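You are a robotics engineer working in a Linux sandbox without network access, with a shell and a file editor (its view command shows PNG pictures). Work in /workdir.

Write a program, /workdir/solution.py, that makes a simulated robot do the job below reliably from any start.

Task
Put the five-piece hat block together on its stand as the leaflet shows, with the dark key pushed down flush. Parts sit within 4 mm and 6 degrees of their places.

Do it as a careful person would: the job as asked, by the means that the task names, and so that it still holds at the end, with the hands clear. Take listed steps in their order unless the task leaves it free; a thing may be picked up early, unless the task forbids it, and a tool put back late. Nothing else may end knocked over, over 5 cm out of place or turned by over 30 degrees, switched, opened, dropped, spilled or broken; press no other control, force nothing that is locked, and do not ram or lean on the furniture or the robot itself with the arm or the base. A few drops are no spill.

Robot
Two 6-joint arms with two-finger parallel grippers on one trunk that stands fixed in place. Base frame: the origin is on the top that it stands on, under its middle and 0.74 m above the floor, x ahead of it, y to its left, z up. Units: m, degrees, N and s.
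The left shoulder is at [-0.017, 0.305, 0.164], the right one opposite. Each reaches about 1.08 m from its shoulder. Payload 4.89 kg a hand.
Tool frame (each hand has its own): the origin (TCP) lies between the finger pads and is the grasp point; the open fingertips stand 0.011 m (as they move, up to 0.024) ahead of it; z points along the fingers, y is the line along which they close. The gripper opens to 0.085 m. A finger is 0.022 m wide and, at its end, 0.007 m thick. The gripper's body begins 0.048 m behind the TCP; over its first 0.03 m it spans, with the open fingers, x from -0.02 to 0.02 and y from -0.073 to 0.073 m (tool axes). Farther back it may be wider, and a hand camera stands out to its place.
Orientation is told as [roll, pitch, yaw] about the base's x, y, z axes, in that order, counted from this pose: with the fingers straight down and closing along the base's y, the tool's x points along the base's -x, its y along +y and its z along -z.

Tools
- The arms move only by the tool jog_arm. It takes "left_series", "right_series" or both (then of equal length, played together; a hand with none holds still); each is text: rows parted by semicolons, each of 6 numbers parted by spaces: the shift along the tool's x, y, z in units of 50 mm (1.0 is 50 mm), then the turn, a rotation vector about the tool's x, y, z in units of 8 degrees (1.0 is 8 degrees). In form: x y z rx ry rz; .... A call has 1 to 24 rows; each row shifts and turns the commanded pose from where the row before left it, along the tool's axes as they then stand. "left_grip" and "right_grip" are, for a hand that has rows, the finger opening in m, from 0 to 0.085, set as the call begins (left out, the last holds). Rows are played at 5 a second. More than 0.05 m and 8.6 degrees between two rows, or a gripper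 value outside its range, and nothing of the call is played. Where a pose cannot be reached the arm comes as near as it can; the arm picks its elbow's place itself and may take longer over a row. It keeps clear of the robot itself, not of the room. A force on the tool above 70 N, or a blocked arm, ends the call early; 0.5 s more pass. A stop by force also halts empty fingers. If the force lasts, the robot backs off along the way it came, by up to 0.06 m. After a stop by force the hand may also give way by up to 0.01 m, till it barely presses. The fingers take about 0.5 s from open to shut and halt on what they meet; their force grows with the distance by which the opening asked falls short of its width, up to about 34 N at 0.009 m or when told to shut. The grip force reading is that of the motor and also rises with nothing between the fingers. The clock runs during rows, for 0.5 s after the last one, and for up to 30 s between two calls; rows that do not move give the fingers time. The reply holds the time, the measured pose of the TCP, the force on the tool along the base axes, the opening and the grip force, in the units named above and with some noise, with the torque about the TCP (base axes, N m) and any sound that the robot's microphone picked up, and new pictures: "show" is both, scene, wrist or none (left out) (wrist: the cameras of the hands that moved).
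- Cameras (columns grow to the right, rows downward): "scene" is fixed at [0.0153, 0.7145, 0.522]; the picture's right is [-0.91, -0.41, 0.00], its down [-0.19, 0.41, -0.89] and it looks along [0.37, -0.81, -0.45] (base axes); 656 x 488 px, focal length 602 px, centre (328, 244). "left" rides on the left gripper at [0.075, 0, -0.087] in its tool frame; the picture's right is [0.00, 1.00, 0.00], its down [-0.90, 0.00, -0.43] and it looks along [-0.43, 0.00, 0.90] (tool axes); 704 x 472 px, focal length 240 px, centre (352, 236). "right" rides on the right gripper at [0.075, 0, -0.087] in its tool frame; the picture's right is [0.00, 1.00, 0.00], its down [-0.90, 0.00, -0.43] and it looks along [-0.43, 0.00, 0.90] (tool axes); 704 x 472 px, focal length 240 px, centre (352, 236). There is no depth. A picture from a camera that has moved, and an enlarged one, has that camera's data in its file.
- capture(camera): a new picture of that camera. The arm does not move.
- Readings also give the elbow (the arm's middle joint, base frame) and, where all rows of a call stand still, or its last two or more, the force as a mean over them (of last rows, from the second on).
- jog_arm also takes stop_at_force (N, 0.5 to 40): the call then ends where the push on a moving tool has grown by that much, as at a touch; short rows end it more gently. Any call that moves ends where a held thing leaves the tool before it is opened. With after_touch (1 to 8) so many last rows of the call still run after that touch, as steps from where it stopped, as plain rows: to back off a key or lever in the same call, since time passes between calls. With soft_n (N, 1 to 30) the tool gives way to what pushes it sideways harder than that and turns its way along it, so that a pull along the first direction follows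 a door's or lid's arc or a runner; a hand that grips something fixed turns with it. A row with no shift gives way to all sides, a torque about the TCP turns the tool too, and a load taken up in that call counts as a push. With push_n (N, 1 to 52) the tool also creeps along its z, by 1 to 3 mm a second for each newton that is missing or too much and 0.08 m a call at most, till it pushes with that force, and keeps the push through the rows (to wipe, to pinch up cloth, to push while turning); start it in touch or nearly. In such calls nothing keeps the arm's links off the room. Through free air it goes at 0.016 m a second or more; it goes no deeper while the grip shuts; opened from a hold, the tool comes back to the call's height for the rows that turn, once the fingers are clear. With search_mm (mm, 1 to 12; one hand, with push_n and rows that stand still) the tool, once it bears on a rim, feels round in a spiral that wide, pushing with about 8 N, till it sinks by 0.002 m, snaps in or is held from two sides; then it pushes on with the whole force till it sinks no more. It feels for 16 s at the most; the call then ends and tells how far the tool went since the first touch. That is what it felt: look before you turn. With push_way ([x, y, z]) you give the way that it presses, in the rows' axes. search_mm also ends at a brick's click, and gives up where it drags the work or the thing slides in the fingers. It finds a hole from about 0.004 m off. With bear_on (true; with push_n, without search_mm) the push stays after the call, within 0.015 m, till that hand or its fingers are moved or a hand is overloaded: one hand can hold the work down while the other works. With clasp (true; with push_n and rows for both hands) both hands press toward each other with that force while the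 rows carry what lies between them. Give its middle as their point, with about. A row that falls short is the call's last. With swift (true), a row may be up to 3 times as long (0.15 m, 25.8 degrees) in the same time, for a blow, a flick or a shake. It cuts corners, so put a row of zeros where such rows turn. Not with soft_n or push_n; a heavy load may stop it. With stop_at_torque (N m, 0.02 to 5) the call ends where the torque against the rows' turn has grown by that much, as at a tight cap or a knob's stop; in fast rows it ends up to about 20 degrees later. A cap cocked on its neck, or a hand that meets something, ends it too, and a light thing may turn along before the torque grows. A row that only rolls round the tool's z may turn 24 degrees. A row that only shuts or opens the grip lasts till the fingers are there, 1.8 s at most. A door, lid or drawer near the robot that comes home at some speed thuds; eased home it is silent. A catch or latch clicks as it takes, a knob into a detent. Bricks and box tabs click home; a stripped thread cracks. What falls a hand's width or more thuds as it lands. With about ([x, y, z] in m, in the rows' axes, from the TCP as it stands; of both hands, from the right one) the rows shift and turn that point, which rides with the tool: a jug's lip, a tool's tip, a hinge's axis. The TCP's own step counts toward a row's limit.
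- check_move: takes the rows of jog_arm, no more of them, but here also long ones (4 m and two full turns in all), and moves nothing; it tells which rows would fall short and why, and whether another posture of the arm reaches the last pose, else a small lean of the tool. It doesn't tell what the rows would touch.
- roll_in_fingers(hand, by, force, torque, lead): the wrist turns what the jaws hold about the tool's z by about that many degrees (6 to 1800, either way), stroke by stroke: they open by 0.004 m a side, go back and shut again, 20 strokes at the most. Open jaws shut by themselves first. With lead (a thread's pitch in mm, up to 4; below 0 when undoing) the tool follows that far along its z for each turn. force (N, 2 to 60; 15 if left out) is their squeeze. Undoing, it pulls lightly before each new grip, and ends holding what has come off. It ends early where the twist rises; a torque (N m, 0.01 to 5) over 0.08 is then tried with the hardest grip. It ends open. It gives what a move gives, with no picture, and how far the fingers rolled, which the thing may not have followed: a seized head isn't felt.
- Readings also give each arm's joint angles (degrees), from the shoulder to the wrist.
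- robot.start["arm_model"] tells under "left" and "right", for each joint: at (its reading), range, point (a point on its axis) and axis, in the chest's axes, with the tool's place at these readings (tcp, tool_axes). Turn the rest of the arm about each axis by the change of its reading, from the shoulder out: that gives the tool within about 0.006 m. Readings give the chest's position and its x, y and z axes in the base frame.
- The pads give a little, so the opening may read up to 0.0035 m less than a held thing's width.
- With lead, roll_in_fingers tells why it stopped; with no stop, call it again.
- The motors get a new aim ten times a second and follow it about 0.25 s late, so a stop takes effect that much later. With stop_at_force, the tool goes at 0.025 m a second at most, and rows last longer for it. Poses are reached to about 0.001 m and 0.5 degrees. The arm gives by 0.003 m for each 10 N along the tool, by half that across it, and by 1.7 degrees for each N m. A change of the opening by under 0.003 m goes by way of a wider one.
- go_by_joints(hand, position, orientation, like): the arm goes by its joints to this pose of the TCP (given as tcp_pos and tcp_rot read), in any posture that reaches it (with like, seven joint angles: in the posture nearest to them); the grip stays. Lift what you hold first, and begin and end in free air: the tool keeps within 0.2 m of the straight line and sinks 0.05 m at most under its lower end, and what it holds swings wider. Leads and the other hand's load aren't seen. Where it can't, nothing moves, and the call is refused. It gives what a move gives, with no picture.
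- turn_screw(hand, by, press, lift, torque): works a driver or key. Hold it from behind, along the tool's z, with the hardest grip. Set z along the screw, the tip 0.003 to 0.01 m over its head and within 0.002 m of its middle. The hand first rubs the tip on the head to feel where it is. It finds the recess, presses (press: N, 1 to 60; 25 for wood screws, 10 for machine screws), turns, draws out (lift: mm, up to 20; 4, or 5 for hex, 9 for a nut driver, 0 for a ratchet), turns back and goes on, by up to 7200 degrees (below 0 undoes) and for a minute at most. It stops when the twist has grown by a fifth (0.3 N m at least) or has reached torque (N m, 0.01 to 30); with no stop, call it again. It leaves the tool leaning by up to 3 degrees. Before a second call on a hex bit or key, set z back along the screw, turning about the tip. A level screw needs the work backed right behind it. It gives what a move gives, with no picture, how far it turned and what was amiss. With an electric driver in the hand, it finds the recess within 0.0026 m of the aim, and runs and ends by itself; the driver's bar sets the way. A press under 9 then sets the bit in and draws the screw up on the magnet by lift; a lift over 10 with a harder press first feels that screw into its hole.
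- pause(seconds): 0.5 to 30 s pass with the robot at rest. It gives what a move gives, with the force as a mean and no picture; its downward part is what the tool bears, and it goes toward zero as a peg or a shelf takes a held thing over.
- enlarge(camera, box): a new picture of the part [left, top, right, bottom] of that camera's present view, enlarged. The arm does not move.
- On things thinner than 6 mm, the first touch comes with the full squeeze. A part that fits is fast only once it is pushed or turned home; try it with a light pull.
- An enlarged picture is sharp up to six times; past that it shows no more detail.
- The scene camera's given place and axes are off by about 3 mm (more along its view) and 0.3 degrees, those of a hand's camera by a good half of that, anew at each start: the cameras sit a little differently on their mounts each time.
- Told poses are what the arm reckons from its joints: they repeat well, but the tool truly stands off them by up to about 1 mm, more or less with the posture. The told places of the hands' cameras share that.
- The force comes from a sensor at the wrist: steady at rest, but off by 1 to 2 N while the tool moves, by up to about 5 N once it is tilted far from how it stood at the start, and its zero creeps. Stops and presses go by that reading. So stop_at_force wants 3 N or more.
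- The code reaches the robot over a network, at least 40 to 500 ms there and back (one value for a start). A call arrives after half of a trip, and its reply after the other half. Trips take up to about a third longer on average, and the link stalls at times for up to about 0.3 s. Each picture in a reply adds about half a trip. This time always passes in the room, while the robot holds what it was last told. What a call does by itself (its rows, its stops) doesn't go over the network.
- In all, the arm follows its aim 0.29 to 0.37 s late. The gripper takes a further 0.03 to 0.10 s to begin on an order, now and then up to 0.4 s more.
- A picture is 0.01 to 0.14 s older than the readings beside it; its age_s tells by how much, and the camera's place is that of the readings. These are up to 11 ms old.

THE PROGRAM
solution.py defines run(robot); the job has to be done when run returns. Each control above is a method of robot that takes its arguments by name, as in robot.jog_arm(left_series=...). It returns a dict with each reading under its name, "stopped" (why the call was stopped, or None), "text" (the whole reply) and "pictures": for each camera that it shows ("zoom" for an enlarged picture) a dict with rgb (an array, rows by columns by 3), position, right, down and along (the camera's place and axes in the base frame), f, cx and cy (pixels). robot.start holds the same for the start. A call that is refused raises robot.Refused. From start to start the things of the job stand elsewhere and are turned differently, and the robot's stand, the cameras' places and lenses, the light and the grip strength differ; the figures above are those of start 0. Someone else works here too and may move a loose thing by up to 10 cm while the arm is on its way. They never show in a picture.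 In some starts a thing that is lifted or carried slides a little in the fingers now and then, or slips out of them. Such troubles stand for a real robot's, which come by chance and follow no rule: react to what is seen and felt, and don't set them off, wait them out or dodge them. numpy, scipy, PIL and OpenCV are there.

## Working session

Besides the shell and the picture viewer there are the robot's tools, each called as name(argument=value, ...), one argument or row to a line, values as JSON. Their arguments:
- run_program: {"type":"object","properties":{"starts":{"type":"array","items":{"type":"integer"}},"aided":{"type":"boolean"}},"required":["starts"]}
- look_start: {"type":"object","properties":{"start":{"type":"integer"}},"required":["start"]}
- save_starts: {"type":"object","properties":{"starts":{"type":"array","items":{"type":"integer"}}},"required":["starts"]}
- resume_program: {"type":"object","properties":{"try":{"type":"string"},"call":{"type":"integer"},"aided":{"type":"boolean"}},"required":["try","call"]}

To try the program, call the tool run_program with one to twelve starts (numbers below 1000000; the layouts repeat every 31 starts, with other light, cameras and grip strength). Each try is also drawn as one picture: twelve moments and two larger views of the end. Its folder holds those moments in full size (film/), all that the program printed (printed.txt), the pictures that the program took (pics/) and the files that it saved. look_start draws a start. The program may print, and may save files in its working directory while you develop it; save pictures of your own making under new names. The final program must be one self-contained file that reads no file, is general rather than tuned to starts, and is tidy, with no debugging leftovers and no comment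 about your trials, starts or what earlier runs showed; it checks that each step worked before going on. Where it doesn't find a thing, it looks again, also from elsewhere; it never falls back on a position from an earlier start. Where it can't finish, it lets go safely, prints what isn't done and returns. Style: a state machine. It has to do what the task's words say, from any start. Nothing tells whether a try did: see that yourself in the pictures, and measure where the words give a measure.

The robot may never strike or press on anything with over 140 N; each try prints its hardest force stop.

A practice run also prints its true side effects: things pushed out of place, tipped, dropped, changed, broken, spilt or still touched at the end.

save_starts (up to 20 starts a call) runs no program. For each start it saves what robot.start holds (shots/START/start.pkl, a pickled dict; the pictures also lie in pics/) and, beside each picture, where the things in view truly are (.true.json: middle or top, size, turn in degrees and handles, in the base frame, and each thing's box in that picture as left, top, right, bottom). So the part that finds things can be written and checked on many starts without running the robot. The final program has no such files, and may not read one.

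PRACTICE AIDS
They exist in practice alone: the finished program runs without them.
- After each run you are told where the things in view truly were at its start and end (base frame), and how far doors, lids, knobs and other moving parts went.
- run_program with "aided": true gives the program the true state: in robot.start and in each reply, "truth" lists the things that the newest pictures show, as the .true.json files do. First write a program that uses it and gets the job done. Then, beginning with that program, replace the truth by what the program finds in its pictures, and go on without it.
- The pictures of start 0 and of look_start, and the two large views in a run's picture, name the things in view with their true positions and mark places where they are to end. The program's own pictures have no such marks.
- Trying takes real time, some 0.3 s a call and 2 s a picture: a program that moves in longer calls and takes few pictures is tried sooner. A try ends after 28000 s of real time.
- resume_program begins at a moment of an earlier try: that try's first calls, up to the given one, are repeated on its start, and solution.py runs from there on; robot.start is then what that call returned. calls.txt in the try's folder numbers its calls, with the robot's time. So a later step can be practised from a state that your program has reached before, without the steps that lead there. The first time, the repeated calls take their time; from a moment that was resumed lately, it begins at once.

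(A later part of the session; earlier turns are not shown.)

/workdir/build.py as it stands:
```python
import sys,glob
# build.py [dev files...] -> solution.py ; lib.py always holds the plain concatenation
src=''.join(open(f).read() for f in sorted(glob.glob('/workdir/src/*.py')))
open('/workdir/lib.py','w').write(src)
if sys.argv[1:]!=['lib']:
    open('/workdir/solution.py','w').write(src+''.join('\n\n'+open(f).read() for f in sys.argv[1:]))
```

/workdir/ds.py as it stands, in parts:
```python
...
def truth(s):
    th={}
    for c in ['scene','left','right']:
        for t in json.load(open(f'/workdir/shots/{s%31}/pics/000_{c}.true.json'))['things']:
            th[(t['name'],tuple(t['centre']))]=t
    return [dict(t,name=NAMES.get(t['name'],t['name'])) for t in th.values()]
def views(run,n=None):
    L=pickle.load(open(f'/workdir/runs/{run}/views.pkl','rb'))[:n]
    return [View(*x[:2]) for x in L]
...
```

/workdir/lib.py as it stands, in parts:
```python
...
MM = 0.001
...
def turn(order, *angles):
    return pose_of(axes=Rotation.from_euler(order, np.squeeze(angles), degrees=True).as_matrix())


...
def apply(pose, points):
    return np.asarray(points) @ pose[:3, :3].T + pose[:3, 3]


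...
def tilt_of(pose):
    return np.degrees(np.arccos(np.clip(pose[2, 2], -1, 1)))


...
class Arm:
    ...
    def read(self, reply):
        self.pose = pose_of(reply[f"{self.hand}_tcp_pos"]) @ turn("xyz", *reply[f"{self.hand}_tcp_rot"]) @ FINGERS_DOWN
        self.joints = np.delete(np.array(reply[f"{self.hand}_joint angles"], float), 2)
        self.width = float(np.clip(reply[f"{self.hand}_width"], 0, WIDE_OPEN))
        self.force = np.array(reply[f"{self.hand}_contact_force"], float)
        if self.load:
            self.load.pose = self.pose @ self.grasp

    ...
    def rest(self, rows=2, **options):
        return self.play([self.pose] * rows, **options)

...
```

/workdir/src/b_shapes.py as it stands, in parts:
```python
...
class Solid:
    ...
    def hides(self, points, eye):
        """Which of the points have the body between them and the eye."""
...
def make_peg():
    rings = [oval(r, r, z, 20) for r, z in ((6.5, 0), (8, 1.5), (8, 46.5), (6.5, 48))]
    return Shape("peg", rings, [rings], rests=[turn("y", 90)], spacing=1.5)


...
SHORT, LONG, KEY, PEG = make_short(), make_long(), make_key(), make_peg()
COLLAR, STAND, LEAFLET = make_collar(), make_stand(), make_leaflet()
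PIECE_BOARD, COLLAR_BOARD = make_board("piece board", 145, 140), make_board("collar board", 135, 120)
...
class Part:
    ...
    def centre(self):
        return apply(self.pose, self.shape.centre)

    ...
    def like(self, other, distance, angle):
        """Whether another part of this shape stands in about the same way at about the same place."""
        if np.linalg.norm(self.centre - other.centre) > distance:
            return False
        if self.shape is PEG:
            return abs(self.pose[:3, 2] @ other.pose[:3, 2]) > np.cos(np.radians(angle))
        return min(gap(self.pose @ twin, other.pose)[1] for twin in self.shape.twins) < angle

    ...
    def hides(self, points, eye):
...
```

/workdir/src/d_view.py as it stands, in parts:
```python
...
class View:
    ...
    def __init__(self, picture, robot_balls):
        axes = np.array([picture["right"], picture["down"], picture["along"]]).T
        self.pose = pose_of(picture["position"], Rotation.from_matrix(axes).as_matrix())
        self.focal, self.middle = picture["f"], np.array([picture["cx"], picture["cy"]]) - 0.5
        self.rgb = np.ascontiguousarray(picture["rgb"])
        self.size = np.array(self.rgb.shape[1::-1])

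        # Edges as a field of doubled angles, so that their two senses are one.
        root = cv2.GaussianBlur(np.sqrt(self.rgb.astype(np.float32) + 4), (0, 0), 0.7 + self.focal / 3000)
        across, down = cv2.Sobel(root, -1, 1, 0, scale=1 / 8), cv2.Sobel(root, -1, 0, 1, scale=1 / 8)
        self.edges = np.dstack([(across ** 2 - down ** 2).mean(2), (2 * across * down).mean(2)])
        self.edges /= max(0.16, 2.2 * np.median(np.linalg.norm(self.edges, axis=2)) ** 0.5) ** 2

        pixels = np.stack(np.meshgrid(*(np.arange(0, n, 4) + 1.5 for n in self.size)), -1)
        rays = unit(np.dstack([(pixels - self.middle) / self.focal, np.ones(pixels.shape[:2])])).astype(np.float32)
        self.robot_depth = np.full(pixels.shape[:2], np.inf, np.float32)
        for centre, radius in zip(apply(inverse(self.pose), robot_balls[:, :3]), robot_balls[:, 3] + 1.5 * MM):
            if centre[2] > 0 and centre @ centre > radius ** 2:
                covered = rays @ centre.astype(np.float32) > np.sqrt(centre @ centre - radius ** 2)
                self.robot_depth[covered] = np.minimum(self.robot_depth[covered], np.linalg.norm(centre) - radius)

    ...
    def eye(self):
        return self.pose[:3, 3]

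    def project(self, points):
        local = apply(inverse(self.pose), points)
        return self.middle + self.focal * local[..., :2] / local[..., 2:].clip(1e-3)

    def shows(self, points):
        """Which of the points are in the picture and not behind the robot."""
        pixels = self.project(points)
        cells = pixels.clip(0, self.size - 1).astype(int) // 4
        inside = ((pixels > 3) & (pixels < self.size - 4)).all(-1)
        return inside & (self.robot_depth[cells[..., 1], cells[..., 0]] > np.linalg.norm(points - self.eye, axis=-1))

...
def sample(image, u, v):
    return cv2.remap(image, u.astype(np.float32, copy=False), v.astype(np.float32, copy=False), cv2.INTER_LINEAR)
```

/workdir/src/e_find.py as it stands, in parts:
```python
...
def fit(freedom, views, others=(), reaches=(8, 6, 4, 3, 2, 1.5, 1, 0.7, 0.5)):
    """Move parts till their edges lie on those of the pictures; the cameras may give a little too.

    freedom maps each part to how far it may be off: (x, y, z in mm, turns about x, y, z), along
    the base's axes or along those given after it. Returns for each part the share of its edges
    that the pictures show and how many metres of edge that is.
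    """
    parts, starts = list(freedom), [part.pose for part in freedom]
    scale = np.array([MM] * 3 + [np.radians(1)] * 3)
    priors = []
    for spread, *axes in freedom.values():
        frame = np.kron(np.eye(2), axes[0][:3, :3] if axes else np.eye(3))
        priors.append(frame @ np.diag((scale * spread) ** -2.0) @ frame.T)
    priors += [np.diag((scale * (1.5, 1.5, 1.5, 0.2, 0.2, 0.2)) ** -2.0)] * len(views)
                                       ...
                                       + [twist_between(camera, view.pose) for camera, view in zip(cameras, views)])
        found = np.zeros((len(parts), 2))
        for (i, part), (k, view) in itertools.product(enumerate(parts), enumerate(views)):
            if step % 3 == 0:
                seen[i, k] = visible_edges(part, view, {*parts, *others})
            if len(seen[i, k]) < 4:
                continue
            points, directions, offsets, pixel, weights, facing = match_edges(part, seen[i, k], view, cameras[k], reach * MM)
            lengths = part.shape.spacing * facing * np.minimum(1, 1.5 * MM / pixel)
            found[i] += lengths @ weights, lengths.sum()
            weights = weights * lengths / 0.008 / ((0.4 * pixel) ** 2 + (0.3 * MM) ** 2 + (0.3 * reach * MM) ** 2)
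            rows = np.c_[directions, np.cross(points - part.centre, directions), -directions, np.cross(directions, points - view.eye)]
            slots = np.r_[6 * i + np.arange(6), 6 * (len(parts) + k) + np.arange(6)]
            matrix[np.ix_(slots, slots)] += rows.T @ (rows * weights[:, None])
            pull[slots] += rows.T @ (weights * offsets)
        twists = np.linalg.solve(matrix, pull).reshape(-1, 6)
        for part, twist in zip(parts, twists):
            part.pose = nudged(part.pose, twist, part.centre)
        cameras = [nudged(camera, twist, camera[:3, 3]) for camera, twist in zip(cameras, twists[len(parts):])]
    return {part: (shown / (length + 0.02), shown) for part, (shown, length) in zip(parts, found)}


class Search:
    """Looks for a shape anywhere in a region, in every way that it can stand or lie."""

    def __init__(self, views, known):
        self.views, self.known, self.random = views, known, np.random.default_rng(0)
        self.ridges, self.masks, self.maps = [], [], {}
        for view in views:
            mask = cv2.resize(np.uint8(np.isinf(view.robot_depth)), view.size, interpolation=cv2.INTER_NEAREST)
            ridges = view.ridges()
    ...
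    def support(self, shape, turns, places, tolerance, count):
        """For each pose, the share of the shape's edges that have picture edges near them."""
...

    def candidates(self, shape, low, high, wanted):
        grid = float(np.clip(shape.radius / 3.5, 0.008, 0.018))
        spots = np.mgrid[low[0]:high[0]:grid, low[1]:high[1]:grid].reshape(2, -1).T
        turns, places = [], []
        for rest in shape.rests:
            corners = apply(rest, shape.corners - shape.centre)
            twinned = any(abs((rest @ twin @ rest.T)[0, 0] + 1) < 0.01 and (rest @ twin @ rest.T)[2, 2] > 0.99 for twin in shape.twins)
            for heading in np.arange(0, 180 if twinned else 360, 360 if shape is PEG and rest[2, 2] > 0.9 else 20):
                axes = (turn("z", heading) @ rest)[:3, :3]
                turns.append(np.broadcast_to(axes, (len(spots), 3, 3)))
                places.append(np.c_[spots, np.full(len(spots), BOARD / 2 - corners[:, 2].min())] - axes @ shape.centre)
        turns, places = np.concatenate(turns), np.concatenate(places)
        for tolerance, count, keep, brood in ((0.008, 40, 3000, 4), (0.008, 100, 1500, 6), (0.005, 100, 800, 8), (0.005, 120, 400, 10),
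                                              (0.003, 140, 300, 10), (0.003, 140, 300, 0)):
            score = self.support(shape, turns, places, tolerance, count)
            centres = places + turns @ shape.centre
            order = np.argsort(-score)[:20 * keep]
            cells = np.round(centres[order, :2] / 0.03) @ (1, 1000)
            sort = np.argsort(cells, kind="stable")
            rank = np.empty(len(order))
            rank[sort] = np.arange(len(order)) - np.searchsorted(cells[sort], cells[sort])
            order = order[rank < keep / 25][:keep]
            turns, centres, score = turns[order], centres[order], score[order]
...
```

View /workdir/v/m.png

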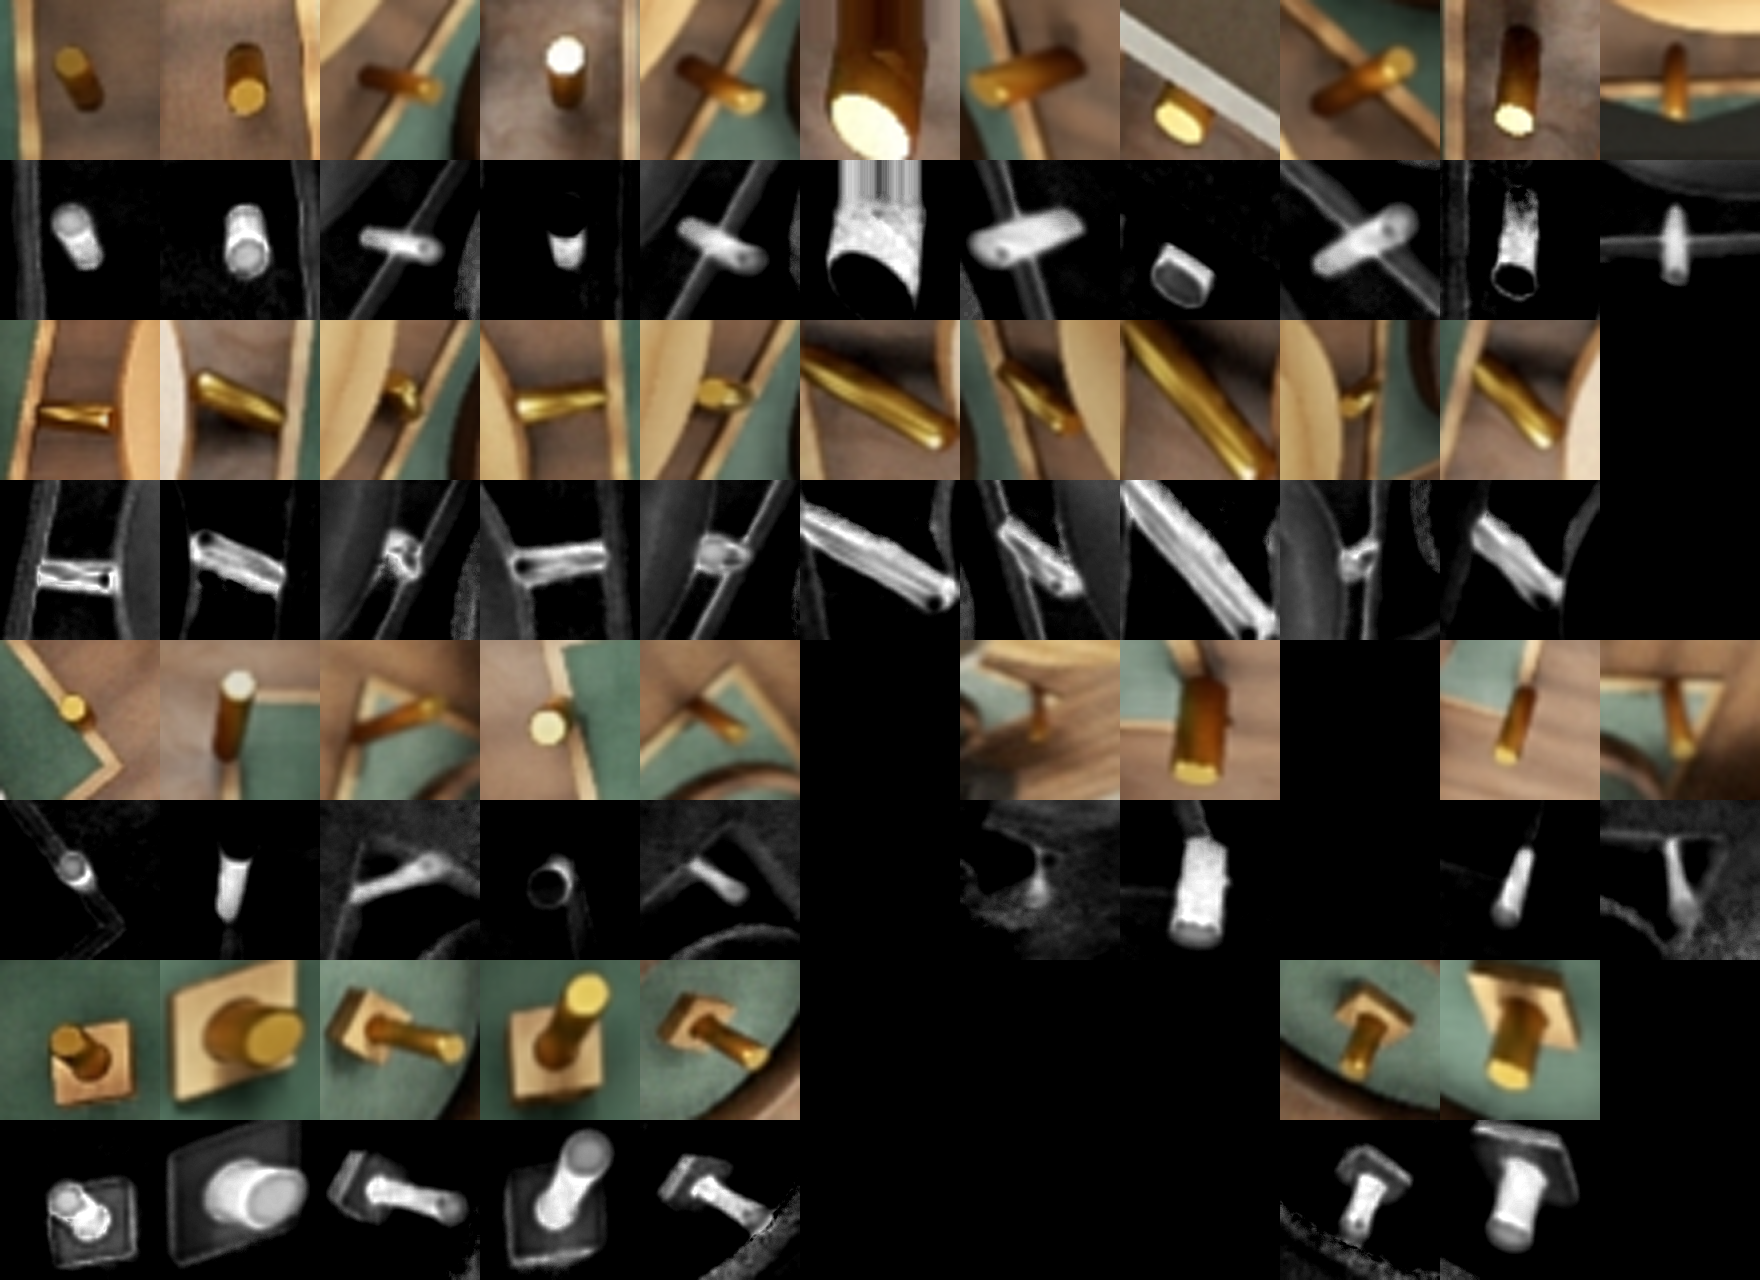

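```bash
cd /workdir && python3 - <<'EOF'
p='/workdir/src/d_view.py'; s=open(p).read()
a=s.index("        # Edges as a field"); b=s.index("        pixels = np.stack(np.meshgrid")
s=s[:a]+'''        # Brass stands out by its yellowness. Edges are kept as doubled angles, so that both senses are one.
        smooth = cv2.GaussianBlur(self.rgb.astype(np.float32), (0, 0), 0.7 + self.focal / 3000)
        self.yellow = (smooth[..., 1] - smooth[..., 2]) / (smooth[..., 1] + 20)
        layers = np.dstack([np.sqrt(smooth + 4), 8 * self.yellow])
        across, down = cv2.Sobel(layers, -1, 1, 0, scale=1 / 8), cv2.Sobel(layers, -1, 0, 1, scale=1 / 8)
        self.edges = np.dstack([(across ** 2 - down ** 2).mean(2), (2 * across * down).mean(2)])
        self.edges /= max(0.15, 2.2 * np.median(np.linalg.norm(self.edges, axis=2)) ** 0.5) ** 2

'''+s[b:]
open(p,'w').write(s)

p='/workdir/src/e_find.py'; s=open(p).read()
s=s.replace("lengths = part.shape.spacing * facing * np.minimum(1, 1.5 * MM / pixel)","lengths = part.shape.spacing * part.shape.showing[seen[i, k]] * facing * np.minimum(1, 1.5 * MM / pixel)")
s=s.replace("""    that the pictures show and how many metres of edge that is.""","""    in view that the pictures confirm, and how many metres of edge are in view.""")
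s=s.replace("return {part: (shown / (length + 0.02), shown) for","return {part: (shown / (length + 0.02), length) for")
s=s.replace('''    def candidates(self''','''    def brass(self, shape, turns, places, tolerance, count):
        """For each pose of the peg, how much its axis shows the colour of brass."""
        points = places[:, None] + turns[:, None, :, 2] * np.linspace(0.1, 0.9, 5)[:, None] * shape.height
        found, shown = np.zeros((2, len(places)))
        for view, mask in zip(self.views, self.masks):
            brass = cv2.GaussianBlur((view.yellow * 4 - 1.4).clip(0, 1) * mask, (0, 0), 0.4 * tolerance * view.focal / view.eye[2])
            for batch in np.array_split(np.arange(len(places)), len(places) // 20000 + 1):
                pixels = view.project(points[batch])
                found[batch] += sample(brass, pixels[..., 0], pixels[..., 1]).mean(1)
                shown[batch] += sample(mask, pixels[..., 0], pixels[..., 1]).mean(1)
        return found / (shown + 1)

    def candidates(self''')
s=s.replace("score = self.support(shape, turns, places, tolerance, count)","score = (self.brass if shape is PEG else self.support)(shape, turns, places, tolerance, count)")
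s=s.replace('''class Search:''','''def colour_of(part, views, others):
    """The redness and the yellowness of what the pictures show where the part should be."""
    inner = apply(part.pose, part.shape.centre + 0.5 * (part.shape.skin - part.shape.centre))
    colours = [np.full((1, 3), 128)]
    for view in views:
        points = inner[view.shows(inner)]
        for other in others:
            points = points[~other.hides(points, view.eye)]
        pixels = view.project(points).round().astype(int)
        colours.append(view.rgb[pixels[:, 1], pixels[:, 0]])
    red, green, blue = np.vstack(colours).T
    return np.median((red - green) / (red - blue + 1).clip(1)), np.median((green - blue) / (green + 20))


class Search:''')
open(p,'w').write(s)
p='/workdir/src/b_shapes.py'; s=open(p).read()
s=s.replace('''rests=[turn("y", 90)], spacing=1.5)''','''rests=[turn("y", 90), turn("y", 62)], spacing=1.5)''')
open(p,'w').write(s)
EOF
python3 build.py lib
cat > t1.py <<'EOF'
import sys,time
from ds import *
for run in sys.argv[1:]:
  s=int(run.split('start')[1]); V=views(run)[1:]; T=truth(s)
  known=[]; print(run)
  for shape,n in ((LEAFLET,1),(STAND,1),(LONG,2),(PIECE_BOARD,1),(COLLAR_BOARD,1),(COLLAR,1),(SHORT,2),(KEY,1),(PEG,1)):
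    t=time.time(); S=Search(V,known); C=S.candidates(shape,(-0.04,-0.58),(0.72,0.52),6); t1=time.time()-t
    res=[]
    for p,val in C:
        q=fit({p:((20,20,10,10,10,20),)},V,known)[p]
        e=min([(np.linalg.norm(p.centre[:2]-t_['centre'][:2])*1000) for t_ in T if t_['name']==shape.name] or [-1])
        res.append((q[0],p,'%.2f>%.2f/%.1f e%.0f t%.0f z%.0f c%.2f,%.2f'%(val,*q,e,tilt_of(p.pose),p.lowest*1000,*colour_of(p,V,known))))
    res.sort(key=lambda r:-r[0]); got=[]; rest=[]
    for q,p,txt in res:
        if len(got)<n and all(np.linalg.norm(p.centre-o.centre)>0.04 for o in got): got.append(p); rest.append('*'+txt)
        elif all(not p.like(o,0.005,10) for o in got): rest.append(txt)
    print('  %-7s'%shape.name[:7],' | '.join(rest[:n+2]))
    known+=got
EOF
python3 t1.py 008_start4 008_start6 & python3 t1.py 008_start14 008_start20 > /tmp/o2; wait; cat /tmp/o2
```

```text
008_start4
  leaflet *0.58>0.65/4.5 e21 t0 z4 c0.38,0.14 | 0.45>0.46/4.2 e26 t1 z1 c0.38,0.13 | 0.44>0.45/4.4 e37 t0 z2 c0.38,0.14
  stand   *0.67>0.50/11.3 e2 t0 z-0 c0.41,0.27 | 0.33>0.26/11.6 e10 t6 z-1 c0.41,0.27 | 0.33>0.19/11.5 e21 t4 z-2 c0.41,0.27
  long pi *0.46>0.59/4.5 e1 t1 z9 c0.39,0.36 | *0.51>0.58/5.0 e3 t1 z9 c0.45,0.39 | 0.39>0.23/2.6 e577 t84 z1 c-5.50,0.12 | 0.34>0.23/2.6 e594 t91 z-14 c-7.50,0.13
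  piece b *0.62>0.60/9.9 e1 t0 z-2 c-17.00,0.14 | 0.40>0.42/10.0 e9 t2 z-4 c-17.00,0.14 | 0.42>0.41/8.9 e594 t1 z-15 c-2.20,0.14
  collar  *0.58>0.53/8.5 e-1 t0 z-3 c-1.60,0.14 | 0.30>0.32/8.2 e-1 t2 z-6 c-1.50,0.14 | 0.35>0.31/7.9 e-1 t1 z6 c-2.75,0.14
  collar  *0.52>0.43/6.4 e3 t1 z5 c-4.00,0.13 | 0.28>0.23/5.1 e16 t1 z1 c-5.00,0.13 | 0.28>0.21/6.3 e22 t4 z3 c-4.67,0.13
  short p *0.46>0.54/1.9 e6 t1 z-3 c0.56,0.45 | *0.32>0.54/3.4 e2 t1 z-3 c0.54,0.45 | 0.41>0.34/2.8 e213 t2 z5 c0.64,0.28 | 0.41>0.30/3.0 e210 t3 z9 c0.63,0.28
  key     *0.38>0.41/4.8 e3 t1 z5 c0.64,0.27 | 0.28>0.27/1.8 e562 t97 z-9 c0.50,0.27 | 0.28>0.25/1.9 e561 t89 z-1 c0.50,0.27
  peg     *0.45>0.46/0.7 e1 t3 z9 c0.54,0.54 | 0.20>0.25/0.8 e12 t35 z10 c0.49,0.37 | 0.34>0.24/0.6 e15 t32 z1 c0.41,0.32
008_start6
  leaflet *0.64>0.77/3.8 e22 t0 z4 c0.25,0.06 | 0.35>0.50/3.8 e12 t2 z-10 c0.23,0.06 | 0.39>0.48/3.8 e35 t1 z-1 c0.25,0.06
  stand   *0.69>0.54/13.7 e1 t0 z1 c0.39,0.25 | 0.45>0.21/10.8 e263 t2 z-6 c-19.00,0.14 | 0.44>0.20/10.8 e268 t4 z-13 c-19.00,0.14
  long pi *0.55>0.65/5.8 e1 t1 z10 c0.36,0.36 | *0.60>0.52/5.8 e2 t89 z-1 c0.31,0.30 | 0.35>0.51/0.6 e409 t78 z-19 c0.00,0.00 | 0.33>0.33/4.9 e58 t4 z1 c0.25,0.21
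  piece b *0.72>0.73/12.5 e2 t0 z-3 c-18.00,0.17 | 0.43>0.57/12.4 e6 t0 z-3 c-19.00,0.17 | 0.47>0.52/10.7 e589 t0 z-11 c-16.00,0.15
  collar  *0.74>0.73/10.6 e2 t0 z-3 c-17.00,0.15 | 0.46>0.44/9.8 e38 t0 z-5 c-12.00,0.15 | 0.42>0.41/9.8 e40 t0 z-5 c-13.00,0.15
  collar  *0.67>0.51/9.1 e2 t1 z5 c-21.00,0.13 | 0.58>0.37/7.2 e4 t3 z-4 c-21.00,0.13 | 0.35>0.25/7.2 e19 t3 z-1 c-19.00,0.14
  short p *0.63>0.66/3.2 e2 t1 z10 c0.44,0.43 | *0.32>0.63/0.4 e156 t89 z-9 c0.00,0.00 | 0.48>0.60/2.7 e2 t0 z-1 c0.49,0.44 | 0.48>0.36/3.3 e265 t2 z-3 c0.64,0.32
  key     *0.47>0.48/5.6 e5 t0 z-5 c0.64,0.33 | 0.25>0.30/0.7 e578 t101 z0 c0.50,0.26 | 0.28>0.24/4.4 e762 t0 z18 c0.36,0.18
  peg     *0.78>0.43/0.7 e2 t2 z5 c0.44,0.62 | 0.33>0.21/0.8 e622 t4 z2 c0.52,0.45 | 0.33>0.20/0.7 e670 t4 z3 c0.50,0.45
008_start14
  leaflet *0.61>0.71/4.3 e19 t0 z4 c0.27,0.05 | 0.41>0.47/4.6 e37 t0 z1 c0.29,0.07 | 0.44>0.46/4.0 e37 t0 z3 c0.28,0.06
  stand   *0.68>0.54/12.9 e2 t0 z2 c0.40,0.25 | 0.44>0.22/10.1 e283 t2 z-4 c-21.00,0.11 | 0.38>0.21/10.2 e283 t3 z-13 c-21.00,0.12
  long pi *0.47>0.65/5.9 e1 t6 z5 c0.36,0.36 | *0.57>0.58/5.2 e1 t1 z10 c0.37,0.38 | 0.32>0.38/3.5 e53 t3 z3 c0.39,0.35 | 0.34>0.32/6.1 e16 t12 z2 c0.36,0.36
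  piece b *0.73>0.74/11.4 e1 t0 z-1 c-31.00,0.13 | 0.40>0.62/11.4 e8 t0 z-2 c-31.00,0.13 | 0.45>0.57/11.1 e8 t1 z-1 c-30.00,0.13
  collar  *0.69>0.65/10.0 e2 t1 z-2 c-20.00,0.12 | 0.43>0.38/9.0 e40 t0 z-4 c-16.00,0.12 | 0.41>0.38/9.4 e39 t1 z-3 c-18.00,0.13
  collar  *0.64>0.50/7.3 e2 t1 z5 c-23.00,0.11 | 0.48>0.31/6.6 e8 t4 z-4 c-23.00,0.11 | 0.36>0.21/8.9 e19 t2 z15 c-21.00,0.11
  short p *0.51>0.64/2.7 e1 t90 z3 c0.35,0.31 | *0.51>0.61/1.8 e1 t1 z0 c0.50,0.48 | 0.42>0.36/2.8 e316 t85 z2 c0.62,0.17 | 0.31>0.35/1.8 e212 t91 z-0 c0.47,0.19
  key     *0.40>0.47/4.7 e1 t89 z-0 c0.62,0.17 | 0.38>0.40/4.6 e1 t93 z-2 c0.62,0.17 | 0.30>0.25/4.2 e412 t0 z18 c0.38,0.18
  peg     *0.64>0.55/0.9 e2 t1 z-0 c0.52,0.56 | 0.16>0.23/0.9 e23 t75 z7 c0.55,0.20 | 0.53>0.20/0.8 e13 t33 z-9 c0.55,0.52
008_start20
  leaflet *0.62>0.83/3.0 e21 t0 z5 c0.25,0.03 | 0.48>0.64/2.9 e24 t1 z1 c0.25,0.03 | 0.43>0.50/2.8 e54 t1 z2 c0.29,0.03
  stand   *0.73>0.53/12.3 e1 t0 z1 c0.41,0.24 | 0.45>0.21/9.3 e279 t2 z-11 c-16.00,0.11 | 0.44>0.20/9.1 e284 t6 z-19 c-16.00,0.11
  long pi *0.59>0.62/5.3 e1 t0 z10 c0.33,0.32 | *0.58>0.57/5.4 e1 t1 z10 c0.39,0.36 | 0.40>0.22/3.2 e450 t83 z-2 c-16.00,0.11 | 0.36>0.22/3.2 e457 t83 z-9 c-16.00,0.11
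  piece b *0.55>0.54/9.6 e2 t0 z-1 c-4.50,0.14 | 0.38>0.45/9.0 e9 t1 z-4 c-1.54,0.14 | 0.52>0.42/10.6 e612 t4 z-27 c-15.00,0.11
  collar  *0.71>0.65/10.1 e-1 t0 z-3 c-15.00,0.11 | 0.41>0.46/10.2 e-1 t2 z-3 c-14.00,0.11 | 0.44>0.38/9.6 e-1 t3 z-20 c-14.00,0.12
  collar  *0.64>0.51/8.0 e2 t1 z6 c-18.00,0.10 | 0.48>0.32/5.4 e10 t2 z-3 c-18.00,0.10 | 0.44>0.27/7.8 e12 t2 z7 c-17.00,0.10
  short p *0.54>0.61/2.8 e2 t0 z10 c0.46,0.40 | *0.47>0.59/2.2 e2 t0 z9 c0.48,0.41 | 0.36>0.40/2.7 e124 t2 z6 c0.64,0.24 | 0.39>0.34/2.9 e124 t1 z8 c0.64,0.25
  key     *0.43>0.49/4.7 e4 t1 z5 c0.64,0.25 | 0.26>0.31/1.7 e244 t76 z-16 c0.00,0.00 | 0.28>0.21/1.9 e100 t89 z-1 c0.40,0.34
  peg     *0.62>0.36/0.9 e1 t65 z-0 c0.40,0.59 | 0.22>0.15/0.8 e33 t95 z-5 c0.47,0.47 | 0.14>0.14/1.0 e28 t82 z4 c0.54,0.31
```

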